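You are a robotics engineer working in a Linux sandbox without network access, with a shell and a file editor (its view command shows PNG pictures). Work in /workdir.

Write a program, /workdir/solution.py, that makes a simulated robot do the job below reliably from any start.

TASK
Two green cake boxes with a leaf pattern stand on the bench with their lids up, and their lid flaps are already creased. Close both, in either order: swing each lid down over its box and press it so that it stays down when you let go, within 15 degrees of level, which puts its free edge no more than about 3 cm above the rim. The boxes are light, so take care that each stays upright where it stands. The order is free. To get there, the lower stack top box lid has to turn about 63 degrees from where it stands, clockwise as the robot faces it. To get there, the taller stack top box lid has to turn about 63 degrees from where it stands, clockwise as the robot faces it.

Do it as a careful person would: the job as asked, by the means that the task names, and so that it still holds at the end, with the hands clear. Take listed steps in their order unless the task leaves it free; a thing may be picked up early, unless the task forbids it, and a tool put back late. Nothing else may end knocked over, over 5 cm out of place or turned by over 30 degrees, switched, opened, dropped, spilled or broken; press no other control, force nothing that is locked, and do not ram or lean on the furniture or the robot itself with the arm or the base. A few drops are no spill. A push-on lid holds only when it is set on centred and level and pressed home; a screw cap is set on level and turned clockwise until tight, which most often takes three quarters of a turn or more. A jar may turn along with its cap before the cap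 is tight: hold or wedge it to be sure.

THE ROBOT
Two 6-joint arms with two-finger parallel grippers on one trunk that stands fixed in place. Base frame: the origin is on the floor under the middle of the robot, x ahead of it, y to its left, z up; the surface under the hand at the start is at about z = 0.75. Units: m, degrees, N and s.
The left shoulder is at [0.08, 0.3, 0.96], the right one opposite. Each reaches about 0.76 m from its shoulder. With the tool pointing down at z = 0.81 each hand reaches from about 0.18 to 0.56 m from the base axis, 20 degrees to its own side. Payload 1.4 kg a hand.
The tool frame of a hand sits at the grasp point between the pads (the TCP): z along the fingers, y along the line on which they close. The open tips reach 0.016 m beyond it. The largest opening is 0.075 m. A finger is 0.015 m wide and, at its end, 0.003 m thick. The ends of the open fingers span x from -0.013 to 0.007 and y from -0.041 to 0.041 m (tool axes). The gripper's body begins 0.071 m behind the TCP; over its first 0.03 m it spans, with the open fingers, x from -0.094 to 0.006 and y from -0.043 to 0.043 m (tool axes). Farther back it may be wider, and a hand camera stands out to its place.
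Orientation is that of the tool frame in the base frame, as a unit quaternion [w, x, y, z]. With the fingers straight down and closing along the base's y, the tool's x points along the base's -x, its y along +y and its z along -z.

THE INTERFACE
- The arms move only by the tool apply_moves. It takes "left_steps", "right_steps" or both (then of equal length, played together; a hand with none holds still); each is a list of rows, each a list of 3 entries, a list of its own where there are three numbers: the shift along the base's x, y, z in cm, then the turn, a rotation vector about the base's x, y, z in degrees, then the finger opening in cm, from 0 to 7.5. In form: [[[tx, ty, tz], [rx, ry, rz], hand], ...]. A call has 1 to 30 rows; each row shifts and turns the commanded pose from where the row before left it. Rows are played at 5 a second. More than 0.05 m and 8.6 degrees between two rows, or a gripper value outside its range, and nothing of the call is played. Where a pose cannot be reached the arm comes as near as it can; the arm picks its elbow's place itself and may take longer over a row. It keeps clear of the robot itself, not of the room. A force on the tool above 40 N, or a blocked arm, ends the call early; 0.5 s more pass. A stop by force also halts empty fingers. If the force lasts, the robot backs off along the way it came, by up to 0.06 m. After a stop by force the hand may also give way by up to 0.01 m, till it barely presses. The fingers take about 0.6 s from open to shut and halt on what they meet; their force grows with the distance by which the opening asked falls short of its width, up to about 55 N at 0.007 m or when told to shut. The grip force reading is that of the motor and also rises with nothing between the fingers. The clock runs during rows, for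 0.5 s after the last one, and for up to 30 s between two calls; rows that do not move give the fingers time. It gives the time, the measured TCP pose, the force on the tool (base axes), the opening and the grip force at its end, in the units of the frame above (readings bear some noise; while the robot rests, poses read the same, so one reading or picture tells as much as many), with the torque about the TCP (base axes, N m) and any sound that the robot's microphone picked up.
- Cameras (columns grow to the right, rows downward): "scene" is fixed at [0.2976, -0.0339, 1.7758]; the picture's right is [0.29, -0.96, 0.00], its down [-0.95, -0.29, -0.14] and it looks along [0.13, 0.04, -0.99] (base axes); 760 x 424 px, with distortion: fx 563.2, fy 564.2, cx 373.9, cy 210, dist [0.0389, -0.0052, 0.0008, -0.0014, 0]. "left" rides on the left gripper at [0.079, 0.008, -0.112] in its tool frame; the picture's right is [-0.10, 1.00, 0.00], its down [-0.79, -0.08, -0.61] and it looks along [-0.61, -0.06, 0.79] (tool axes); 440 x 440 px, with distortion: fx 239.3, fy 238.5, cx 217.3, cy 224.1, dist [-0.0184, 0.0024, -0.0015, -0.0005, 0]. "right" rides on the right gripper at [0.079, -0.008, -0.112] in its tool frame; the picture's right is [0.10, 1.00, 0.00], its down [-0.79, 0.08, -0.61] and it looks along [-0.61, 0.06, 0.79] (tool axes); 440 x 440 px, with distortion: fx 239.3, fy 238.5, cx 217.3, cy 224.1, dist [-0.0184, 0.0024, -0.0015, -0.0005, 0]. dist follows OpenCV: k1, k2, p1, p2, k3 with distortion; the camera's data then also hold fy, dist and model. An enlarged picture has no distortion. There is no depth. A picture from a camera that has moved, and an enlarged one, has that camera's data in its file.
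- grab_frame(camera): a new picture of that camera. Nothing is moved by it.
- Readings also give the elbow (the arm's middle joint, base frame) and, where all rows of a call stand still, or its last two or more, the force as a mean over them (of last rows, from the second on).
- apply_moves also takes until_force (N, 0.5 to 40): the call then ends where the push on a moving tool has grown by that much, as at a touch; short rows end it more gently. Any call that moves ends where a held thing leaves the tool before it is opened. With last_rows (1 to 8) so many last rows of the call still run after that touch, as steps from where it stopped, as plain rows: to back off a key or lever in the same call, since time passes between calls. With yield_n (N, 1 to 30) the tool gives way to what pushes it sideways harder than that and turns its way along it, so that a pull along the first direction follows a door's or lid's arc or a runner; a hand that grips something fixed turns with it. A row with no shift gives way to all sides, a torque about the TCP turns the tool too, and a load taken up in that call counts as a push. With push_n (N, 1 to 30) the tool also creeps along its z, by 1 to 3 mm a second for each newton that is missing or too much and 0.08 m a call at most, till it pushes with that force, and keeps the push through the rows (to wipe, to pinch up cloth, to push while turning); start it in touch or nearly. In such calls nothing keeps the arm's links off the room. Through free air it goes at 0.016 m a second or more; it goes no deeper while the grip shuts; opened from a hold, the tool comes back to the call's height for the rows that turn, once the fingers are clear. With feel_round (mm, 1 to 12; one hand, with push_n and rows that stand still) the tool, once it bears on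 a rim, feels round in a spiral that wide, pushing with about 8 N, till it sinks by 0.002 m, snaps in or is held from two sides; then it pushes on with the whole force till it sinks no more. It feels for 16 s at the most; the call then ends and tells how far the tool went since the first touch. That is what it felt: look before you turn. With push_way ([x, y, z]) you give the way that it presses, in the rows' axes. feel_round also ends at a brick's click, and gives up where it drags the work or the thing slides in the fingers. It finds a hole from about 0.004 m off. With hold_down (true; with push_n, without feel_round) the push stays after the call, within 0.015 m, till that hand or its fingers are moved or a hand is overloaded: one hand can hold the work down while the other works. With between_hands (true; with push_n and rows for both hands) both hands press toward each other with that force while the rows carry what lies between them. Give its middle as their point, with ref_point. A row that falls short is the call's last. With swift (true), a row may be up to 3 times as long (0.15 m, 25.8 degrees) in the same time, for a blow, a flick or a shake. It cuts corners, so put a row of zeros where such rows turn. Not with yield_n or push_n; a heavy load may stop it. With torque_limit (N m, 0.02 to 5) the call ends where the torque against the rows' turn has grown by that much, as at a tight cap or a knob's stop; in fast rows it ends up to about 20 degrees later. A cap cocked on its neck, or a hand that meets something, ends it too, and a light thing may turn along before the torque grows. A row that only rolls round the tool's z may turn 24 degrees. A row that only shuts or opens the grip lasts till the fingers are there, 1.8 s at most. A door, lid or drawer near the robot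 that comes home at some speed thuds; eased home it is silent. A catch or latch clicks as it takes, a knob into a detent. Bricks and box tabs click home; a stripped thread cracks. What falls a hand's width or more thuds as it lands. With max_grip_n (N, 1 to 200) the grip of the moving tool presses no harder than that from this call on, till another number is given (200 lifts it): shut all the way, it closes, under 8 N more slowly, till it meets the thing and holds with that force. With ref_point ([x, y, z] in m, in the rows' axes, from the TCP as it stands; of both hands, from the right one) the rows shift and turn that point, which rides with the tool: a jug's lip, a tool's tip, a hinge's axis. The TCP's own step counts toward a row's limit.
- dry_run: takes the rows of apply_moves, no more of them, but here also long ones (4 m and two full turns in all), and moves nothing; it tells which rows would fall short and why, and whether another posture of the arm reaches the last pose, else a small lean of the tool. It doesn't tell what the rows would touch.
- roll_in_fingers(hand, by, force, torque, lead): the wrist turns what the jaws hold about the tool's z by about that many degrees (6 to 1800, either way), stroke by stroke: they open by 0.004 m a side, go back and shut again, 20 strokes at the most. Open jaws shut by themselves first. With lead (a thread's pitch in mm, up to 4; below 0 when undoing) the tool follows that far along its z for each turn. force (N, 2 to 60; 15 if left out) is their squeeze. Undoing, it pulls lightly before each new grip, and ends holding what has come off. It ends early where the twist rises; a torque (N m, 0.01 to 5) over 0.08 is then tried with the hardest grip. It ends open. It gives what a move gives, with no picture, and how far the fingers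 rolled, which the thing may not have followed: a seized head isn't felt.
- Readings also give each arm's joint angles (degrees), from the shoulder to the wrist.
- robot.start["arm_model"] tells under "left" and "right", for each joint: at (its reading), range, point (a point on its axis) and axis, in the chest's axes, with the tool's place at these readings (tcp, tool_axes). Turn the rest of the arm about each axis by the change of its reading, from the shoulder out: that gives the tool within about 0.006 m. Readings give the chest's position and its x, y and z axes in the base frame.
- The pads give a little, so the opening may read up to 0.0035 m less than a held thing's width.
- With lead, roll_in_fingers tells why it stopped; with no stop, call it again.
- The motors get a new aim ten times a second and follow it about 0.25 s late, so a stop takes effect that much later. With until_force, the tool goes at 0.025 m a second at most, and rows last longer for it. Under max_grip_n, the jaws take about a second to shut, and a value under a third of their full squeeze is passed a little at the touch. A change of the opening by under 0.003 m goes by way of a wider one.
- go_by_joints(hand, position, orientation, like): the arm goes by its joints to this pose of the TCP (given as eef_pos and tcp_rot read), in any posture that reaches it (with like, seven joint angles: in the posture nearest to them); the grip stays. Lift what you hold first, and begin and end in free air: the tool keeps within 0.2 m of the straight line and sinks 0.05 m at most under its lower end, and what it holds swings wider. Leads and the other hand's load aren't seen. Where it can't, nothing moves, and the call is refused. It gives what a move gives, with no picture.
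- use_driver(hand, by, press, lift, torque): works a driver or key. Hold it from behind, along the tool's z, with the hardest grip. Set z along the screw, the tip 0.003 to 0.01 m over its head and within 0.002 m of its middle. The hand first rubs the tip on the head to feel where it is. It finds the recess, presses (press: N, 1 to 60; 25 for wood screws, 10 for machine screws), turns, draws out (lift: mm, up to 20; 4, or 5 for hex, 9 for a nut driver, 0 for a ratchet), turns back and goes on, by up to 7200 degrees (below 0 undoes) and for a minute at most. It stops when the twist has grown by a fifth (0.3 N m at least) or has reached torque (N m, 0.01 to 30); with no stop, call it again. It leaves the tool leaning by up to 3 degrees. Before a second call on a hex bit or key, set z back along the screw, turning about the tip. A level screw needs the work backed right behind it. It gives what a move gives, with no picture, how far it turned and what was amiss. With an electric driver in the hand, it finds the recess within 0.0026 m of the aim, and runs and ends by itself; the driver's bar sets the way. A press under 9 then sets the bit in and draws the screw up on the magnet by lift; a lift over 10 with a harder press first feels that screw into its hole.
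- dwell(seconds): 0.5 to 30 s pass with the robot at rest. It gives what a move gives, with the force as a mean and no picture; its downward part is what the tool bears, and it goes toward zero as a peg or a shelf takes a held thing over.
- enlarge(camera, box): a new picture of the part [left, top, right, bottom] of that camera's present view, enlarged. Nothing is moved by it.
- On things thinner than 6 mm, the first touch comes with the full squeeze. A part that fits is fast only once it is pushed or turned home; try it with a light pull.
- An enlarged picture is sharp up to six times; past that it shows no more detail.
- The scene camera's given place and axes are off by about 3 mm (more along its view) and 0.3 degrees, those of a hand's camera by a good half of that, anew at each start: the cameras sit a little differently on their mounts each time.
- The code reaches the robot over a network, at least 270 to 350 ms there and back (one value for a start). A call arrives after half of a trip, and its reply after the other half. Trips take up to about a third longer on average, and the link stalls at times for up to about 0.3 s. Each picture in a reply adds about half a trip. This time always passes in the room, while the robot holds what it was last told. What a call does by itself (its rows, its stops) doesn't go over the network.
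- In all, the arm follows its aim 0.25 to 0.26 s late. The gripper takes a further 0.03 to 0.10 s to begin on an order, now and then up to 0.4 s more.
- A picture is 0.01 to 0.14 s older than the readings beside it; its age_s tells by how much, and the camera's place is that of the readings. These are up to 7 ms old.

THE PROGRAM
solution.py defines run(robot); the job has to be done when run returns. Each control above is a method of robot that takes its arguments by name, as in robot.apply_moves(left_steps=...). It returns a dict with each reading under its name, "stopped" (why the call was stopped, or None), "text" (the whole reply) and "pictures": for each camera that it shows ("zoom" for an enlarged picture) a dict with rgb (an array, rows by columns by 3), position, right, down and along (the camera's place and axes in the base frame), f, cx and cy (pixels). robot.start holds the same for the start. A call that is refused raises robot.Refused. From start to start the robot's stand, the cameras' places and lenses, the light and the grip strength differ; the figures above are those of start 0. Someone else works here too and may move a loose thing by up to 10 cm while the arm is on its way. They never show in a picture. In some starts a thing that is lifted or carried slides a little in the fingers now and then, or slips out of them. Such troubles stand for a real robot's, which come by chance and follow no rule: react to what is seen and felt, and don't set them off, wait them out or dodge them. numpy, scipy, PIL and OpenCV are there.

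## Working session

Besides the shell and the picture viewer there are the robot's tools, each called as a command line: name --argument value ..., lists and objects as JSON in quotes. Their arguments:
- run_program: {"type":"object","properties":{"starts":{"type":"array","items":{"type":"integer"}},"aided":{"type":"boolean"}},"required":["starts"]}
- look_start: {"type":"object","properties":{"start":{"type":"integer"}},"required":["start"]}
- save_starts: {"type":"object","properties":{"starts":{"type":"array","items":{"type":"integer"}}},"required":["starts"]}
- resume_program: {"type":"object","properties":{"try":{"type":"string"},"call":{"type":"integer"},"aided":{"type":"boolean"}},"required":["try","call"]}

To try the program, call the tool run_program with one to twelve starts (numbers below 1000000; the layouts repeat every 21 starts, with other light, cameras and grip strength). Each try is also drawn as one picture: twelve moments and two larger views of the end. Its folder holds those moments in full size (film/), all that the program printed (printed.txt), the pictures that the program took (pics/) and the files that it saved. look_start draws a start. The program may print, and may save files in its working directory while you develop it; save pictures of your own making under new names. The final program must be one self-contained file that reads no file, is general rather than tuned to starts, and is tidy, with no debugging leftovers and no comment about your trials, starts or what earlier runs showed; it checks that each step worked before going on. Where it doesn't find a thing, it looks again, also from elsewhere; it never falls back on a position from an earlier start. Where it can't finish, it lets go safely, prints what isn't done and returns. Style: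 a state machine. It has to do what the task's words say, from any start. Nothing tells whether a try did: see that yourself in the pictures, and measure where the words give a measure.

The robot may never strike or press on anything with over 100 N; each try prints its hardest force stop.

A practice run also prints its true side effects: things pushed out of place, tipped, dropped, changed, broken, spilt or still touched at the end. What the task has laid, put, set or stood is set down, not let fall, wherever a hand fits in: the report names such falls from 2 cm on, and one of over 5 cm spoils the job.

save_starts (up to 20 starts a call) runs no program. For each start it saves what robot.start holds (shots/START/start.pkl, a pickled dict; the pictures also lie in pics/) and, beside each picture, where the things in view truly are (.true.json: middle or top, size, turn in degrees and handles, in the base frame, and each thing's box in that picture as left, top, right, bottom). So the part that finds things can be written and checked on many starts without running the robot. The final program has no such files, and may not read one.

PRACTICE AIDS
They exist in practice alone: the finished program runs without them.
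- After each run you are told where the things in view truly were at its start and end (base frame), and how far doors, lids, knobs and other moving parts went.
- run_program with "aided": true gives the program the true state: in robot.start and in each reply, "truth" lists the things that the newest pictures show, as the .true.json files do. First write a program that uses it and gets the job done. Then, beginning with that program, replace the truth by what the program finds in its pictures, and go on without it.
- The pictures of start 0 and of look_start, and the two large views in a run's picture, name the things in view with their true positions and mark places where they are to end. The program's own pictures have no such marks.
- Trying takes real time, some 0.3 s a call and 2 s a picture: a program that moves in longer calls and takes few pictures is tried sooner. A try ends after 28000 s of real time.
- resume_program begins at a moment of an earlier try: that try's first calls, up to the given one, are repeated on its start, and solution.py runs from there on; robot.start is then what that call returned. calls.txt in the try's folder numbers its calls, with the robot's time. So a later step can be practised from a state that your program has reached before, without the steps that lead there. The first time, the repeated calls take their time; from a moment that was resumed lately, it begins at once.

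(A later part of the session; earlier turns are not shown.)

```bash
cd /workdir; grep -A1 -E "^t [0-9]" runs/004_start0/printed.txt | sed -e "s/[()']//g" | cut -c1-230; grep -E "dict_keys|sound|heard|click" runs/004_start0/printed.txt; cat runs/004_start0/calls.txt | head -5; ls runs/004_start0/pics | head -20
```

```text
t 3.2 cmd [0.492  0.181  0.9869] err [-1.6  0.7  1.9] rot [-0.1 -0.  -0.3] F [-9.3, 3.4, -5.0] None
      [box, [0.5, 0.119, 0.784], 0.0, 0, box, [0.5, -0.121, 0.784], 0.0, 0, l left , 94.9, l lid, 27.4, l right, 94.9, l tuck , 95.3, t left , 94.9, t lid, 27.4, t right, 94.9, t tuck , 95.3]
--
t 5.0 cmd [0.492  0.1727 0.9265] err [ 1.1 -0.8  6.5] rot [-0.2 -0.4 -0.2] F [0.4, 0.4, 2.2] None
      [box, [0.5, 0.119, 0.784], 0.0, 0, box, [0.5, -0.121, 0.784], 0.0, 0, l left , 94.9, l lid, 27.4, l right, 94.9, l tuck , 95.3, t left , 94.9, t lid, 27.4, t right, 94.9, t tuck , 95.3]
t 6.2 cmd [0.492  0.1564 0.9236] err [-3.5  0.5  0.5] rot [ 0.   0.5 -0.1] F [-7.6, 3.9, -2.2] None
      [box, [0.5, 0.119, 0.784], 0.0, 0, box, [0.5, -0.121, 0.784], 0.0, 0, l left , 94.9, l lid, 27.4, l right, 94.9, l tuck , 95.3, t left , 94.9, t lid, 27.4, t right, 94.9, t tuck , 95.3]
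t 7.5 cmd [0.492  0.1409 0.918 ] err [-3.4  1.4  1.4] rot [ 0.1  0.5 -0.2] F [-3.5, 3.0, -0.8] None
      [box, [0.5, 0.119, 0.784], 0.0, 0, box, [0.5, -0.121, 0.784], 0.0, 0, l left , 94.9, l lid, 27.4, l right, 94.9, l tuck , 95.3, t left , 94.9, t lid, 27.4, t right, 94.9, t tuck , 95.3]
t 8.7 cmd [0.492  0.1265 0.9097] err [-3.5  1.   0.9] rot [ 0.2  0.6 -0.2] F [-4.7, 1.6, -0.4] None
      [box, [0.5, 0.119, 0.784], 0.0, 0, box, [0.5, -0.121, 0.784], 0.0, 0, l left , 94.9, l lid, 35.9, l right, 94.9, l tuck , 95.3, t left , 94.9, t lid, 27.4, t right, 94.9, t tuck , 95.3]
t 10.0 cmd [0.492  0.1138 0.899 ] err [-2.4  1.9  0.9] rot [ 0.3  0.5 -0.1] F [-4.7, 3.3, -1.3] None
      [box, [0.5, 0.119, 0.784], 0.0, 0, box, [0.5, -0.121, 0.784], 0.0, 0, l left , 94.9, l lid, 45.4, l right, 94.9, l tuck , 95.3, t left , 94.9, t lid, 27.4, t right, 94.9, t tuck , 95.3]
t 11.2 cmd [0.492  0.1032 0.8863] err [-1.8  1.9  2.8] rot [ 0.1  0.5 -0.1] F [-4.6, 3.4, 0.0] None
      [box, [0.5, 0.119, 0.784], 0.0, 0, box, [0.5, -0.121, 0.784], 0.0, 0, l left , 94.9, l lid, 54.4, l right, 94.9, l tuck , 95.2, t left , 94.9, t lid, 27.4, t right, 94.9, t tuck , 95.3]
t 12.5 cmd [0.492  0.0949 0.872 ] err [1.2 0.6 5.5] rot [-0.1 -0.1 -0.1] F [0.4, 1.8, 1.3] None
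      [box, [0.5, 0.119, 0.784], 0.0, 0, box, [0.5, -0.121, 0.784], 0.0, 0, l left , 94.9, l lid, 63.1, l right, 94.9, l tuck , 95.2, t left , 94.9, t lid, 27.4, t right, 94.9, t tuck , 95.3]
t 13.8 cmd [0.492  0.0892 0.8564] err [ 2.5 -0.4  7.4] rot [-0.2 -0.4 -0.1] F [-0.6, 0.4, 2.8] None
      [box, [0.5, 0.118, 0.784], 0.0, 0, box, [0.5, -0.121, 0.784], 0.0, 0, l left , 94.9, l lid, 71.7, l right, 94.9, l tuck , 95.2, t left , 94.9, t lid, 27.4, t right, 94.9, t tuck , 95.3]
t 15.0 cmd [0.492  0.0864 0.8401] err [ 2.7 -1.1  8.2] rot [-0.3 -0.4 -0.2] F [-1.9, 0.6, 2.8] None
      [box, [0.5, 0.118, 0.784], 0.0, 0, box, [0.5, -0.121, 0.784], 0.0, 0, l left , 94.9, l lid, 80.9, l right, 94.9, l tuck , 95.2, t left , 94.9, t lid, 27.4, t right, 94.9, t tuck , 95.3]
t 16.2 cmd [0.492  0.0864 0.8236] err [ 3.9 -1.5  8.2] rot [-0.2 -0.4 -0.2] F [0.1, 0.3, 0.6] None
      [box, [0.5, 0.118, 0.784], 0.0, 0, box, [0.5, -0.121, 0.784], 0.0, 0, l left , 94.9, l lid, 90.6, l right, 94.9, l tuck , 95.1, t left , 94.9, t lid, 27.4, t right, 94.9, t tuck , 95.3]
t 17.5 cmd [0.492  0.0892 0.8073] err [ 6.4 -3.8 14.7] rot [-0.6 -1.2 -0. ] F [-1.3, 0.7, 5.6] None
      [box, [0.502, 0.118, 0.784], 0.0, 0, box, [0.5, -0.121, 0.784], 0.0, 0, l left , 96.7, l lid, 96.0, l right, 96.7, l tuck , 95.1, t left , 94.9, t lid, 27.4, t right, 94.9, t tuck , 95.3]
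--
t 19.1 cmd [0.492  0.0892 0.8373] err [ -3.3   0.8 -10.5] rot [ 0.6  1.  -0.1] F [0.8, 0.8, -1.9] None
      [box, [0.499, 0.12, 0.784], 0.0, 0, box, [0.5, -0.121, 0.784], 0.0, 0, l left , 95.3, l lid, 94.3, l right, 95.3, l tuck , 95.1, t left , 94.9, t lid, 27.4, t right, 94.9, t tuck , 95.3]
t 22.4 cmd [0.3963 0.3032 0.9859] err [4.3 0.8 1.4] rot [ 0.5 -0.3  0.5] F [3.1, -0.7, 1.4] None
      [box, [0.5, -0.121, 0.784], 0.0, 0, box, [0.499, 0.12, 0.784], 0.0, 0, l left , 95.3, l lid, 83.4, l right, 95.3, l tuck , 95.1, t left , 94.9, t lid, 27.4, t right, 94.9, t tuck , 95.3]
--
t 32.3 cmd [ 0.492  -0.059   0.9869] err [-2.7 -1.1  4.3] rot [ 0.6 -0.2  0.1] F [-8.4, -6.9, -3.7] None
      [box, [0.5, -0.121, 0.784], 0.0, 0, box, [0.499, 0.12, 0.784], 0.0, 0, l left , 95.3, l lid, 83.4, l right, 95.3, l tuck , 95.1, t left , 94.9, t lid, 27.4, t right, 94.9, t tuck , 95.3]
--
t 34.1 cmd [ 0.492  -0.0673  0.9265] err [-1.8  1.4 -5.4] rot [-0.3  0.8 -0.2] F [5.0, 4.8, 2.0] None
      [box, [0.5, -0.121, 0.784], 0.0, 0, box, [0.499, 0.12, 0.784], 0.0, 0, l left , 95.3, l lid, 83.4, l right, 95.3, l tuck , 95.1, t left , 94.9, t lid, 27.4, t right, 94.9, t tuck , 95.3]
t 35.4 cmd [ 0.492  -0.0836  0.9236] err [-0.9  0.3 -5.5] rot [-0.4  0.8 -0.3] F [4.3, 2.9, 1.3] None
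      [box, [0.5, -0.121, 0.784], 0.0, 0, box, [0.499, 0.12, 0.784], 0.0, 0, l left , 95.3, l lid, 83.4, l right, 95.3, l tuck , 95.1, t left , 94.9, t lid, 27.4, t right, 94.9, t tuck , 95.3]
t 36.6 cmd [ 0.492  -0.0991  0.918 ] err [-0.7  1.6 -5.1] rot [-0.4  0.7 -0.3] F [5.5, 3.3, 0.9] None
      [box, [0.5, -0.121, 0.784], 0.0, 0, box, [0.499, 0.12, 0.784], 0.0, 0, l left , 95.3, l lid, 83.4, l right, 95.3, l tuck , 95.1, t left , 94.9, t lid, 31.3, t right, 94.9, t tuck , 95.3]
t 37.9 cmd [ 0.492  -0.1135  0.9097] err [-1.3  1.2 -4.4] rot [-0.2  0.6 -0.2] F [5.5, 3.8, 1.1] None
      [box, [0.5, -0.121, 0.784], 0.0, 0, box, [0.499, 0.12, 0.784], 0.0, 0, l left , 95.3, l lid, 83.4, l right, 95.3, l tuck , 95.1, t left , 94.9, t lid, 41.8, t right, 94.9, t tuck , 95.3]
t 39.1 cmd [ 0.492  -0.1262  0.899 ] err [-0.5  1.8 -4.6] rot [-0.2  0.7 -0.2] F [5.3, 4.0, 0.5] None
      [box, [0.5, -0.122, 0.784], 0.0, 0, box, [0.499, 0.12, 0.784], 0.0, 0, l left , 95.3, l lid, 83.4, l right, 95.3, l tuck , 95.1, t left , 94.9, t lid, 52.0, t right, 94.9, t tuck , 95.2]
t 40.4 cmd [ 0.492  -0.1368  0.8863] err [-0.5  1.7 -4.8] rot [-0.2  0.7 -0.2] F [5.1, 3.5, 1.7] None
      [box, [0.5, -0.123, 0.784], 0.0, 0, box, [0.499, 0.12, 0.784], 0.0, 0, l left , 95.3, l lid, 83.4, l right, 95.3, l tuck , 95.1, t left , 94.9, t lid, 62.0, t right, 94.9, t tuck , 95.2]
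t 41.6 cmd [ 0.492  -0.1451  0.872 ] err [-0.8  1.  -3.6] rot [-0.1  0.5 -0.3] F [3.1, 2.2, 0.3] None
      [box, [0.5, -0.124, 0.784], 1.0, 0, box, [0.499, 0.12, 0.784], 0.0, 0, l left , 95.3, l lid, 83.4, l right, 95.3, l tuck , 95.1, t left , 94.9, t lid, 71.4, t right, 94.9, t tuck , 95.2]
t 42.9 cmd [ 0.492  -0.1508  0.8564] err [0.8 1.2 2.4] rot [ 0.2 -0.3 -0.3] F [3.6, 2.9, 0.7] None
      [box, [0.5, -0.124, 0.784], 1.0, 0, box, [0.499, 0.12, 0.784], 0.0, 0, l left , 95.3, l lid, 83.4, l right, 95.3, l tuck , 95.1, t left , 94.9, t lid, 77.8, t right, 94.9, t tuck , 95.2]
t 44.1 cmd [ 0.492  -0.1536  0.8401] err [2.4 1.8 6. ] rot [ 0.3 -0.7 -0.3] F [0.5, 1.7, 1.3] None
      [box, [0.5, -0.124, 0.784], 1.0, 0, box, [0.499, 0.12, 0.784], 0.0, 0, l left , 95.3, l lid, 83.4, l right, 95.3, l tuck , 95.1, t left , 94.9, t lid, 85.5, t right, 94.9, t tuck , 95.1]
t 45.4 cmd [ 0.492  -0.1536  0.8236] err [2.8 2.3 6.6] rot [ 0.3 -0.7 -0.3] F [3.5, 3.0, 0.9] None
      [box, [0.5, -0.124, 0.784], 1.0, 0, box, [0.499, 0.12, 0.784], 0.0, 0, l left , 95.3, l lid, 83.4, l right, 95.3, l tuck , 95.1, t left , 94.9, t lid, 95.7, t right, 95.0, t tuck , 95.1]
t 46.6 cmd [ 0.492  -0.1508  0.8073] err [ 8.5  2.3 20. ] rot [ 0.8 -2.2 -0.3] F [-1.5, 0.1, 6.7] None
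      [box, [0.506, -0.122, 0.784], 1.0, 0, box, [0.499, 0.12, 0.784], 0.0, 0, l left , 95.3, l lid, 83.4, l right, 95.3, l tuck , 95.1, t left , 101.0, t lid, 96.7, t right, 101.0, t tuck , 95.1]
--
t 48.2 cmd [ 0.492  -0.1508  0.8373] err [ 0.5 -0.4 -6.8] rot [-0.1  0.1 -0.3] F [4.7, 1.0, -2.9] None
      [box, [0.5, -0.125, 0.784], 0.0, 0, box, [0.499, 0.12, 0.784], 0.0, 0, l left , 95.3, l lid, 83.4, l right, 95.3, l tuck , 95.1, t left , 95.8, t lid, 95.8, t right, 95.8, t tuck , 95.1]
t 51.3 cmd [ 0.3982 -0.3028  0.9849] err [ 4.3  0.2 -1.9] rot [-0.1 -0.1 -0.3] F [5.4, 0.3, 1.5] None
      [box, [0.499, -0.125, 0.784], 0.0, 0, box, [0.499, 0.12, 0.784], 0.0, 0, l left , 95.3, l lid, 83.4, l right, 95.3, l tuck , 95.1, t left , 95.4, t lid, 84.1, t right, 95.4, t tuck , 95.1]
dict_keys(['stopped', 'text', 't', 'left_eef_pos', 'left_tcp_rot', 'left_contact_force', 'left_torque', 'left_width', 'left_finger_force', 'left_joint angles', 'left_elbow', 'right_eef_pos', 'right_tcp_rot', 'right_contact_force', 'right_torque', 'right_width', 'right_finger_force', 'right_joint angles', 'right_elbow', "left joints allow a turn about the tool's z of", 'chest position', 'chest axes', 'truth', 'pictures']) dict_keys([])
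dict_keys(['stopped', 'text', 't', 'left_eef_pos', 'left_tcp_rot', 'left_contact_force', 'left_torque', 'left_width', 'left_finger_force', 'left_joint angles', 'left_elbow', 'right_eef_pos', 'right_tcp_rot', 'right_contact_force', 'right_torque', 'right_width', 'right_finger_force', 'right_joint angles', 'right_elbow', "right joints allow a turn about the tool's z of", 'chest position', 'chest axes', 'truth', 'pictures']) dict_keys([])
1 3.2 s apply_moves
2 5.0 s apply_moves
3 6.2 s apply_moves
4 7.5 s apply_moves
5 8.7 s apply_moves
000_left.json
000_left.png
000_right.json
000_right.png
000_scene.json
000_scene.png
020_scene.json
020_scene.png
040_scene.json
040_scene.png
```

View /workdir/runs/004_start0/film.png

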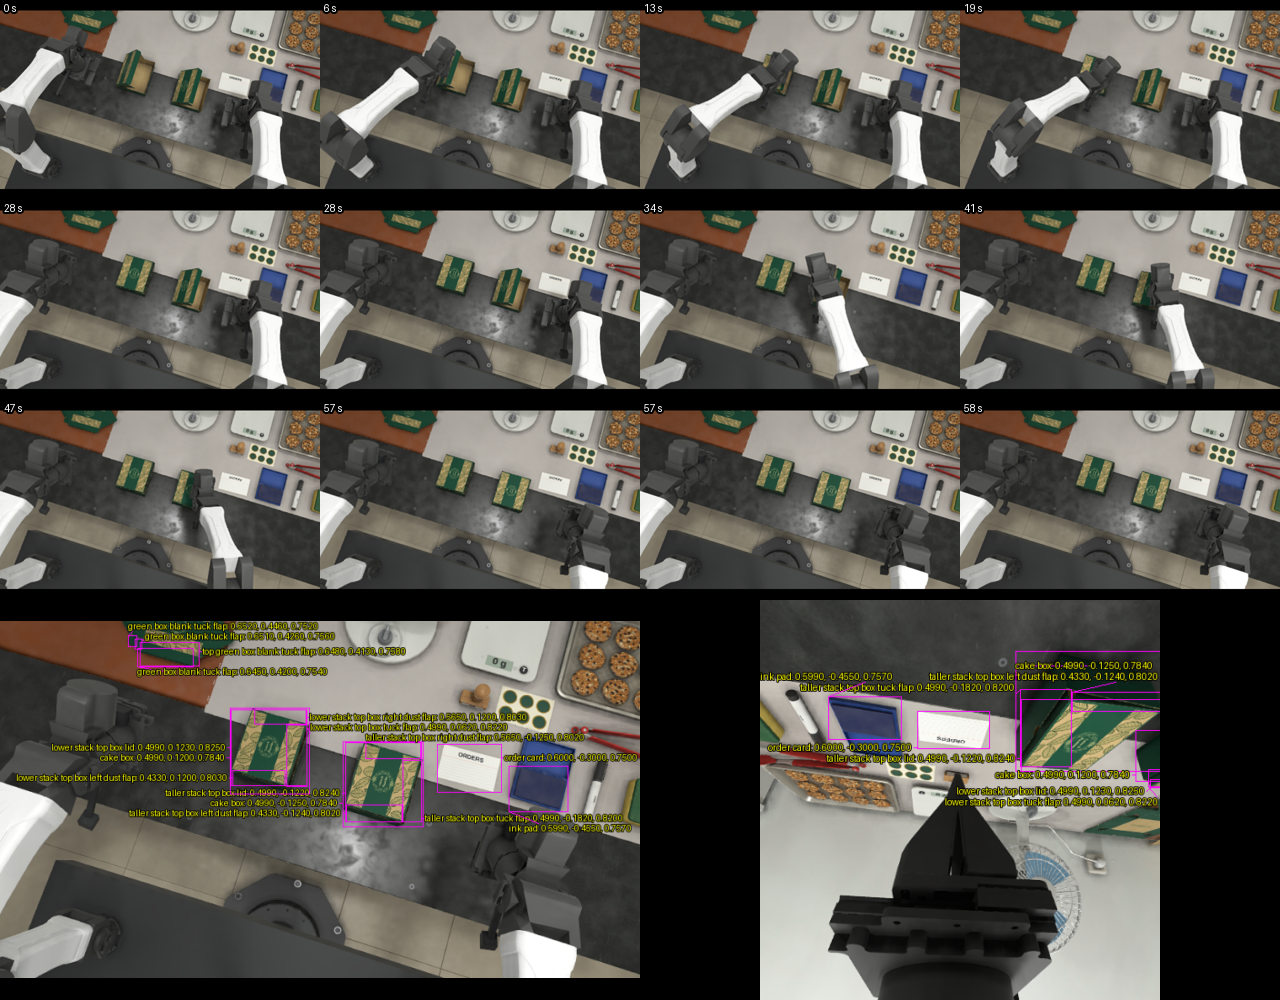

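```bash
mkdir -p /workdir/dev; cd /workdir/dev; cat > kin.py <<'EOF'
import numpy as np, pickle
from scipy.spatial.transform import Rotation as Rot
from scipy.optimize import least_squares
S = pickle.load(open('/workdir/shots/0/start.pkl','rb'))
CH = np.array([0,0,0.96])
IDX=[0,1,3,4,5,6]
def fk(h, q):
    m = S['arm_model'][h]
    R = np.eye(3); t = np.zeros(3); pts=[]
    for j,i in enumerate(IDX):
        p = np.array(m['point'][i]); a = np.array(m['axis'][i])
        pts.append(R@p+t+CH)
        Ri = Rot.from_rotvec(a*np.radians(q[j]-m['at'][i])).as_matrix()
        t = R@(p-Ri@p)+t; R = R@Ri
    return R@np.array(m['tcp'])+t+CH, R@np.array(m['tool_axes']).T, pts
def ik(h,p,R,q0=None):
    m = S['arm_model'][h]
    lo=np.array([m['range'][i][0] for i in IDX])+3; hi=np.array([m['range'][i][1] for i in IDX])-3
    q0=np.array([m['at'][i] for i in IDX]) if q0 is None else q0
    def f(q):
        a,b,_=fk(h,q)
        return np.r_[(a-p)*1000, Rot.from_matrix(b@R.T).as_rotvec()*200]
    r=least_squares(f,np.clip(q0,lo+.1,hi-.1),bounds=(lo,hi),max_nfev=60)
    return r.x, np.linalg.norm(r.fun)
DOWN=Rot.from_quat([0,1,0,0])
if __name__=='__main__':
    print(fk('right',[21.0,32.4,101.9,15.1,100.5,18.6])[0])
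    for tilt in [15,30,40,50]:
        print('tilt',tilt,' (radial distance from shoulder axis; elbow angle, wrist pitch)')
        for z in [0.80,0.92,1.0,1.05]:
            row=[]
            for d in np.arange(0.3,0.72,0.04):
                R=(Rot.from_euler('y',-tilt,degrees=True)*DOWN).as_matrix()
                q,e=ik('left',np.array([0.06+d,0.3,z]),R)
                row.append(f'{d:.2f}:'+(f'{q[2]:3.0f}/{q[3]:3.0f}' if e<1 else '  ---  '))
            print(z,' '.join(row))
EOF
python3 kin.py
```

```text
[ 0.5001082  -0.14867817  0.82683968]
tilt 15  (radial distance from shoulder axis; elbow angle, wrist pitch)
0.8 0.30:130/ 19 0.34:120/ 22 0.38:108/ 26 0.42: 96/ 31 0.46: 82/ 38 0.50: 64/ 46 0.54: 35/ 60 0.58:  ---   0.62:  ---   0.66:  ---   0.70:  ---  
0.92 0.30:114/ 47 0.34:105/ 49 0.38: 93/ 51 0.42: 80/ 55 0.46: 64/ 61 0.50: 39/ 72 0.54:  ---   0.58:  ---   0.62:  ---   0.66:  ---   0.70:  ---  
1.0 0.30: 97/ 66 0.34: 88/ 67 0.38: 76/ 69 0.42: 60/ 74 0.46: 36/ 84 0.50:  ---   0.54:  ---   0.58:  ---   0.62:  ---   0.66:  ---   0.70:  ---  
1.05 0.30: 84/ 77 0.34: 73/ 79 0.38: 59/ 82 0.42:  ---   0.46:  ---   0.50:  ---   0.54:  ---   0.58:  ---   0.62:  ---   0.66:  ---   0.70:  ---  
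tilt 30  (radial distance from shoulder axis; elbow angle, wrist pitch)
0.8 0.30:146/ -3 0.34:136/ -1 0.38:126/  2 0.42:116/  6 0.46:104/ 11 0.50: 91/ 17 0.54: 75/ 24 0.58: 55/ 33 0.62:  ---   0.66:  ---   0.70:  ---  
0.92 0.30:130/ 30 0.34:122/ 29 0.38:112/ 30 0.42:102/ 32 0.46: 90/ 35 0.50: 76/ 40 0.54: 58/ 47 0.58: 23/ 63 0.62:  ---   0.66:  ---   0.70:  ---  
1.0 0.30:113/ 49 0.34:105/ 48 0.38: 96/ 48 0.42: 86/ 50 0.46: 73/ 53 0.50: 56/ 59 0.54: 23/ 73 0.58:  ---   0.62:  ---   0.66:  ---   0.70:  ---  
1.05 0.30:100/ 60 0.34: 93/ 59 0.38: 83/ 60 0.42: 72/ 62 0.46: 57/ 66 0.50: 31/ 76 0.54:  ---   0.58:  ---   0.62:  ---   0.66:  ---   0.70:  ---  
tilt 40  (radial distance from shoulder axis; elbow angle, wrist pitch)
0.8 0.30:156/-20 0.34:147/-19 0.38:137/-16 0.42:127/-12 0.46:116/ -7 0.50:104/ -2 0.54: 91/  4 0.58: 76/ 11 0.62: 56/ 21 0.66:  ---   0.70:  ---  
0.92 0.30:140/ 18 0.34:132/ 16 0.38:124/ 15 0.42:115/ 16 0.46:105/ 18 0.50: 93/ 21 0.54: 79/ 26 0.58: 62/ 33 0.62: 33/ 46 0.66:  ---   0.70:  ---  
1.0 0.30:123/ 37 0.34:117/ 35 0.38:109/ 34 0.42:100/ 34 0.46: 90/ 36 0.50: 77/ 39 0.54: 61/ 44 0.58: 36/ 55 0.62:  ---   0.66:  ---   0.70:  ---  
1.05 0.30:111/ 48 0.34:105/ 46 0.38: 97/ 45 0.42: 88/ 45 0.46: 77/ 47 0.50: 63/ 51 0.54: 42/ 59 0.58:  ---   0.62:  ---   0.66:  ---   0.70:  ---  
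tilt 50  (radial distance from shoulder axis; elbow angle, wrist pitch)
0.8 0.30:165/-42 0.34:156/-39 0.38:147/-35 0.42:137/-31 0.46:127/-27 0.50:116/-21 0.54:104/-16 0.58: 90/ -9 0.62: 75/ -1 0.66: 54/  9 0.70:  ---  
0.92 0.30:150/  5 0.34:143/  1 0.38:135/ -1 0.42:127/ -1 0.46:117/  0 0.50:106/  3 0.54: 95/  7 0.58: 81/ 12 0.62: 64/ 19 0.66: 36/ 32 0.70:  ---  
1.0 0.30:133/ 26 0.34:128/ 21 0.38:121/ 19 0.42:113/ 18 0.46:104/ 19 0.50: 93/ 20 0.54: 81/ 24 0.58: 66/ 29 0.62: 43/ 38 0.66:  ---   0.70:  ---  
1.05 0.30:121/ 37 0.34:116/ 33 0.38:110/ 30 0.42:102/ 29 0.46: 93/ 30 0.50: 82/ 32 0.54: 69/ 36 0.58: 50/ 42 0.62:  ---   0.66:  ---   0.70:  ---  
```

```bash
cd /workdir/dev; cat > reach.py <<'EOF'
from kin import *
import sys
for tilt,lean in [(35,10),(45,10),(50,0),(50,15)]:
    R=(Rot.from_euler('x',-lean,degrees=True)*Rot.from_euler('y',-tilt,degrees=True)*DOWN).as_matrix()
    print('tilt',tilt,'lean',lean,R[:,2].round(2))
    for x in [0.40,0.5,0.55,0.6,0.65]:
        row=[]
        for y in [0.22,0.12,0.07,0.02,-0.03,-0.07,-0.12,-0.17,-0.27]:
            s=''
            for h in ['left','right']:
                ok=True;el=180
                for dy,z in [(0.062,0.97),(-0.03,0.79)]:
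                    q,e=ik(h,np.array([x-0.02,y+dy,z])-0.016*R[:,2],R); ok&=e<1; el=min(el,q[2])
                s+=f'{h[0]}{el:3.0f}' if ok else '  - '
            row.append(f'{y:5.2f}:{s}')
        print(x,' '.join(row))
EOF
python3 reach.py; cd ..; python3 -c "
from PIL import Image, ImageDraw
import pickle, numpy as np
im=Image.new('RGB',(1500,900))
for i,s in enumerate([12,13,4]):
    d=pickle.load(open(f'shots/{s}/start.pkl','rb')); p=d['pictures']['scene']
    def pr(X):
        v=np.array(X)-p['position']; z=v@p['along']; return p['cx']+p['f']*(v@p['right'])/z, p['cy']+p['f']*(v@p['down'])/z
    for j,h in enumerate(['left','right']):
        u,v=pr(np.array(d[h+'_eef_pos'])+[0,0,0.08])
        c=Image.fromarray(np.clip(p['rgb']*1.6,0,255).astype('uint8')).crop((u-100,v-90,u+100,v+90)).resize((500,450),Image.LANCZOS)
        D=ImageDraw.Draw(c)
        for X,col in [(d[h+'_eef_pos'],'red'),(d['pictures'][h]['position'],'yellow')]:
            a,b=pr(X); a=(a-u+100)*2.5; b=(b-v+90)*2.5; D.ellipse((a-4,b-4,a+4,b+4),fill=col)
        im.paste(c,(i*500,j*450))
im.save('/tmp/g.png')"
```

```text
tilt 35 lean 10 [ 0.57 -0.14 -0.81]
0.4  0.22:l121  -   0.12:l118  -   0.07:l114  -   0.02:l108  -  -0.03:l100r 60 -0.07:l 92r 74 -0.12:l 77r 88 -0.17:l 54r 99 -0.27:  - r114
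0.5  0.22:l100  -   0.12:l 98  -   0.07:l 93  -   0.02:l 87  -  -0.03:l 78  -  -0.07:l 69r 45 -0.12:l 47r 65 -0.17:  - r 77 -0.27:  - r 93
0.55  0.22:l 86  -   0.12:l 84  -   0.07:l 79  -   0.02:l 72  -  -0.03:l 62  -  -0.07:l 50  -  -0.12:  - r 44 -0.17:  - r 61 -0.27:  - r 79
0.6  0.22:l 69  -   0.12:l 66  -   0.07:l 60  -   0.02:l 51  -  -0.03:l 33  -  -0.07:  -   -  -0.12:  -   -  -0.17:  - r 31 -0.27:  - r 60
0.65  0.22:l 41  -   0.12:l 36  -   0.07:l 14  -   0.02:  -   -  -0.03:  -   -  -0.07:  -   -  -0.12:  -   -  -0.17:  -   -  -0.27:  - r 14
tilt 45 lean 10 [ 0.71 -0.12 -0.7 ]
0.4  0.22:l132  -   0.12:l129  -   0.07:l125  -   0.02:l118r 54 -0.03:l110r 75 -0.07:l100r 87 -0.12:l 85r100 -0.17:l 64r110 -0.27:  - r125
0.5  0.22:l114  -   0.12:l111  -   0.07:l107  -   0.02:l101  -  -0.03:l 92r 53 -0.07:l 82r 68 -0.12:l 63r 83 -0.17:l 30r 93 -0.27:  - r107
0.55  0.22:l102  -   0.12:l 99  -   0.07:l 95  -   0.02:l 89  -  -0.03:l 80r 24 -0.07:l 67r 52 -0.12:l 44r 69 -0.17:  - r 81 -0.27:  - r 95
0.6  0.22:l 88  -   0.12:l 85  -   0.07:l 80  -   0.02:l 73  -  -0.03:l 63  -  -0.07:l 46  -  -0.12:  - r 49 -0.17:  - r 64 -0.27:  - r 81
0.65  0.22:l 70  -   0.12:l 66  -   0.07:l 61  -   0.02:l 51  -  -0.03:l 33  -  -0.07:  -   -  -0.12:  -   -  -0.17:  - r 37 -0.27:  - r 62
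tilt 50 lean 0 [ 0.77  0.   -0.64]
0.4  0.22:l137  -   0.12:l131  -   0.07:l125r 56  0.02:l117r 77 -0.03:l105r 92 -0.07:l 93r102 -0.12:l 75r113 -0.17:l 48r121 -0.27:  - r133
0.5  0.22:l119  -   0.12:l114  -   0.07:l109  -   0.02:l101r 57 -0.03:l 88r 75 -0.07:l 75r 86 -0.12:l 53r 97 -0.17:  - r105 -0.27:  - r116
0.55  0.22:l108  -   0.12:l103  -   0.07:l 97  -   0.02:l 90r 36 -0.03:l 76r 61 -0.07:l 61r 74 -0.12:l 27r 85 -0.17:  - r 94 -0.27:  - r105
0.6  0.22:l 95  -   0.12:l 90  -   0.07:l 84  -   0.02:l 75  -  -0.03:l 59r 38 -0.07:l 37r 56 -0.12:  - r 70 -0.17:  - r 80 -0.27:  - r 92
0.65  0.22:l 79  -   0.12:l 73  -   0.07:l 66  -   0.02:l 55  -  -0.03:l 25  -  -0.07:  - r 14 -0.12:  - r 49 -0.17:  - r 62 -0.27:  - r 75
tilt 50 lean 15 [ 0.77 -0.17 -0.62]
0.4  0.22:l138  -   0.12:l136  -   0.07:l132  -   0.02:l126r 54 -0.03:l119r 76 -0.07:l108r 89 -0.12:l 94r102 -0.17:l 76r113 -0.27:  - r129
0.5  0.22:l120  -   0.12:l119  -   0.07:l115  -   0.02:l110  -  -0.03:l101r 58 -0.07:l 91r 73 -0.12:l 75r 87 -0.17:l 53r 98 -0.27:  - r113
0.55  0.22:l109  -   0.12:l108  -   0.07:l104  -   0.02:l 98  -  -0.03:l 90r 38 -0.07:l 79r 59 -0.12:l 61r 75 -0.17:l 26r 87 -0.27:  - r102
0.6  0.22:l 96  -   0.12:l 94  -   0.07:l 91  -   0.02:l 85  -  -0.03:l 75  -  -0.07:l 62r 35 -0.12:l 36r 59 -0.17:  - r 72 -0.27:  - r 89
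0.65  0.22:l 80  -   0.12:l 78  -   0.07:l 74  -   0.02:l 67  -  -0.03:l 54  -  -0.07:l 33  -  -0.12:  - r 26 -0.17:  - r 52 -0.27:  - r 72
```

View /tmp/g.png

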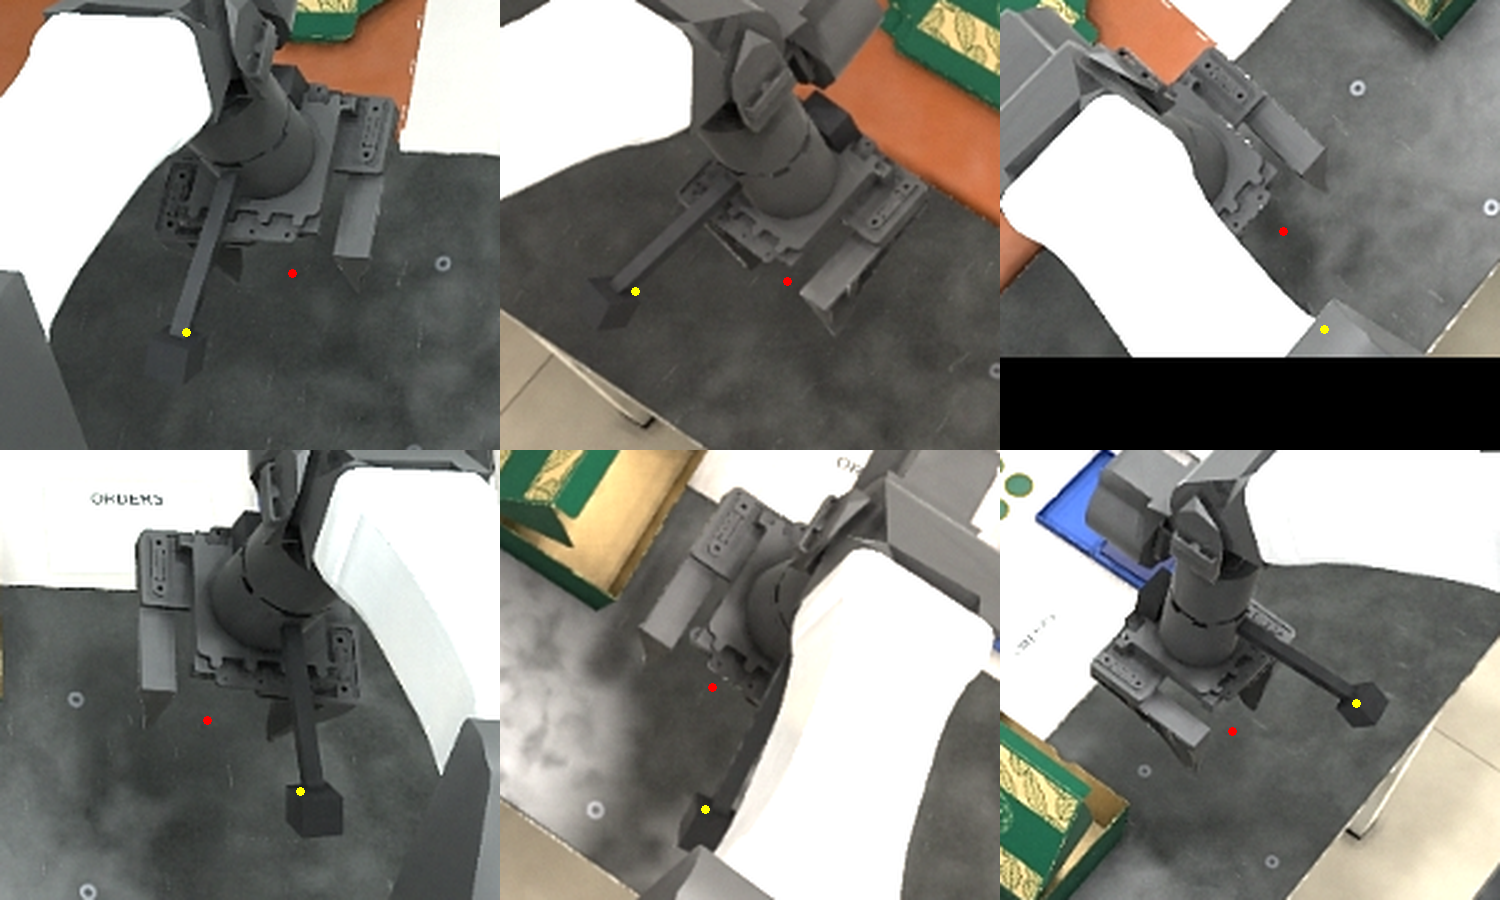

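```bash
cd /workdir; cat > dev/collect.py <<'EOF'
import numpy as np, pickle, cv2
from scipy.spatial.transform import Rotation as Rot

def rot_of(r, h):
    w, x, y, z = r[h + '_tcp_rot']
    return Rot.from_quat([x, y, z, w])

DOWN = Rot.from_quat([0, 1, 0, 0])
DATA = []
LAST = {}

def boxes_of(r):
    T = r['truth']
    out = []
    lids = [t for t in T if 'stack' in t['name'] and t['name'].endswith('lid')]
    for t in T:
        if t['name'] == 'cake box' and lids:
            l = min(lids, key=lambda l: abs(np.linalg.norm(np.array(l['pivot'])[:2] - t['centre'][:2]) - 0.062))
            ok = abs(np.linalg.norm(np.array(l['pivot'])[:2] - t['centre'][:2]) - 0.062) < 0.01
            if ok: out.append((t['centre'][0], t['centre'][1], t['yaw'], l['now'], l['name'][0]))
    return sorted(out, key=lambda b: b[4])

def note(r, tag):
    for b in boxes_of(r):
        o = LAST.get(b[4])
        if o and np.hypot(o[0] - b[0], o[1] - b[1]) > 0.012: print('MOVED', tag, o, b)
        LAST[b[4]] = b

class Arm:
    def __init__(s, robot, h):
        s.robot, s.h = robot, h
        s.r = robot.start
        s.p = np.array(s.r[h + '_eef_pos']); s.R = rot_of(s.r, h)
    def go(s, tag, pts, R=None, step=0.03, grip=0, **k):
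        rows = []
        p, R0 = s.p, s.R
        R = R0 if R is None else R
        for q in pts:
            q = np.array(q)
            rv = (R * R0.inv()).as_rotvec(degrees=True)
            n = int(max(1, np.ceil(np.linalg.norm(q - p) / step), np.ceil(np.linalg.norm(rv) / 7)))
            rows += [[list((q - p) / n * 100), list(rv / n), grip]] * n
            p, R0 = q, R
        r = s.robot.apply_moves(**{s.h + '_steps': rows}, **k)
        s.p, s.R, s.r = p, R, r
        h = s.h
        note(r, tag)
        print(h, tag, 't', r['t'], 'cmd', np.round(p, 4), 'err', np.round((np.array(r[h + '_eef_pos']) - p) * 1000, 1), 'F', r[h + '_contact_force'], r['stopped'], list(LAST.values()))
        return r

def proj(p, X):
    d = np.array(X) - p['position']
    z = d @ p['along']
    return p['cx'] + p['f'] * (d @ p['right']) / z, p['cy'] + p['f'] * (d @ p['down']) / z

def snap(robot, tag, which, arm=None, cams=()):
    r = robot.grab_frame(camera='scene'); note(r, tag)
    p = r['pictures']['scene']
    pics = {'scene': p}
    for k in which:
        b = LAST[k]
        u, v = proj(p, [b[0], b[1], 0.83])
        pics['zoom_' + k] = robot.enlarge(camera='scene', box=[int(u - 70), int(v - 70), int(u + 70), int(v + 70)])['pictures']['zoom']
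    for c in cams:
        pics[c] = robot.grab_frame(camera=c)['pictures'][c]
    rd = {k: v for k, v in (arm.r if arm else robot.start).items() if k not in ('pictures', 'truth', 'text')}
    DATA.append(dict(tag=tag, boxes=dict(LAST), pics=pics, readings=rd, model=robot.start['arm_model']))

def run(robot):
    note(robot.start, 'start')
    snap(robot, 'start', 'lt')
    for h, k in [('left', 'l'), ('right', 't')]:
        a = Arm(robot, h)
        home = a.p.copy(); R0 = a.R
        R = Rot.from_euler('x', -5, degrees=True) * Rot.from_euler('y', -40, degrees=True) * DOWN
        tip = R.apply([0, 0, 0.016])
        def arc(deg, rad=0.095):
            c = LAST[k]
            Z = Rot.from_euler('z', c[2], degrees=True)
            return np.array([c[0], c[1], 0.818]) + Z.apply([-0.015, 0.062 - rad * np.sin(np.radians(deg)), rad * np.cos(np.radians(deg))]) - tip
        a.go('up', [home + [0, 0, 0.1]], R)
        q = arc(5) + [0, 0, 0.06]; p0 = a.p.copy()
        for f in [0.33, 0.66, 1]:
            a.go('way%.1f' % f, [p0 + f * (q - p0)])
        a.go('hover', [arc(5) + [0, 0, 0.06]])
        a.go('down', [arc(5)], step=0.015)
        snap(robot, 'standoff', k, a, [h])
        mid = np.random.default_rng().uniform(60, 92)
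        a.go('mid', [arc(d) for d in np.linspace(10, mid, 10)], step=0.015)
        a.go('lift', [a.p + [0, 0.02, 0.03], [a.p[0], a.p[1] + 0.04, 0.98], home + [0, 0, 0.1]], step=0.04)
        snap(robot, 'half', k, a)
        a.go('back', [arc(40) + [0, 0, 0.06], arc(40)], step=0.04)
        a.go('swing', [arc(d) for d in np.linspace(45, 85, 8)], step=0.015)
        for i in range(6):
            a.go('press', [a.p + [0, 0, -0.007]])
        a.go('lift', [a.p + [0, 0, 0.04], [a.p[0], a.p[1], 0.98], home + [0, 0, 0.1]], step=0.04)
        snap(robot, 'shut', k, a)
    pickle.dump(DATA, open('data.pkl', 'wb'))
EOF
cp dev/collect.py solution.py
```

```text
(no output)
```

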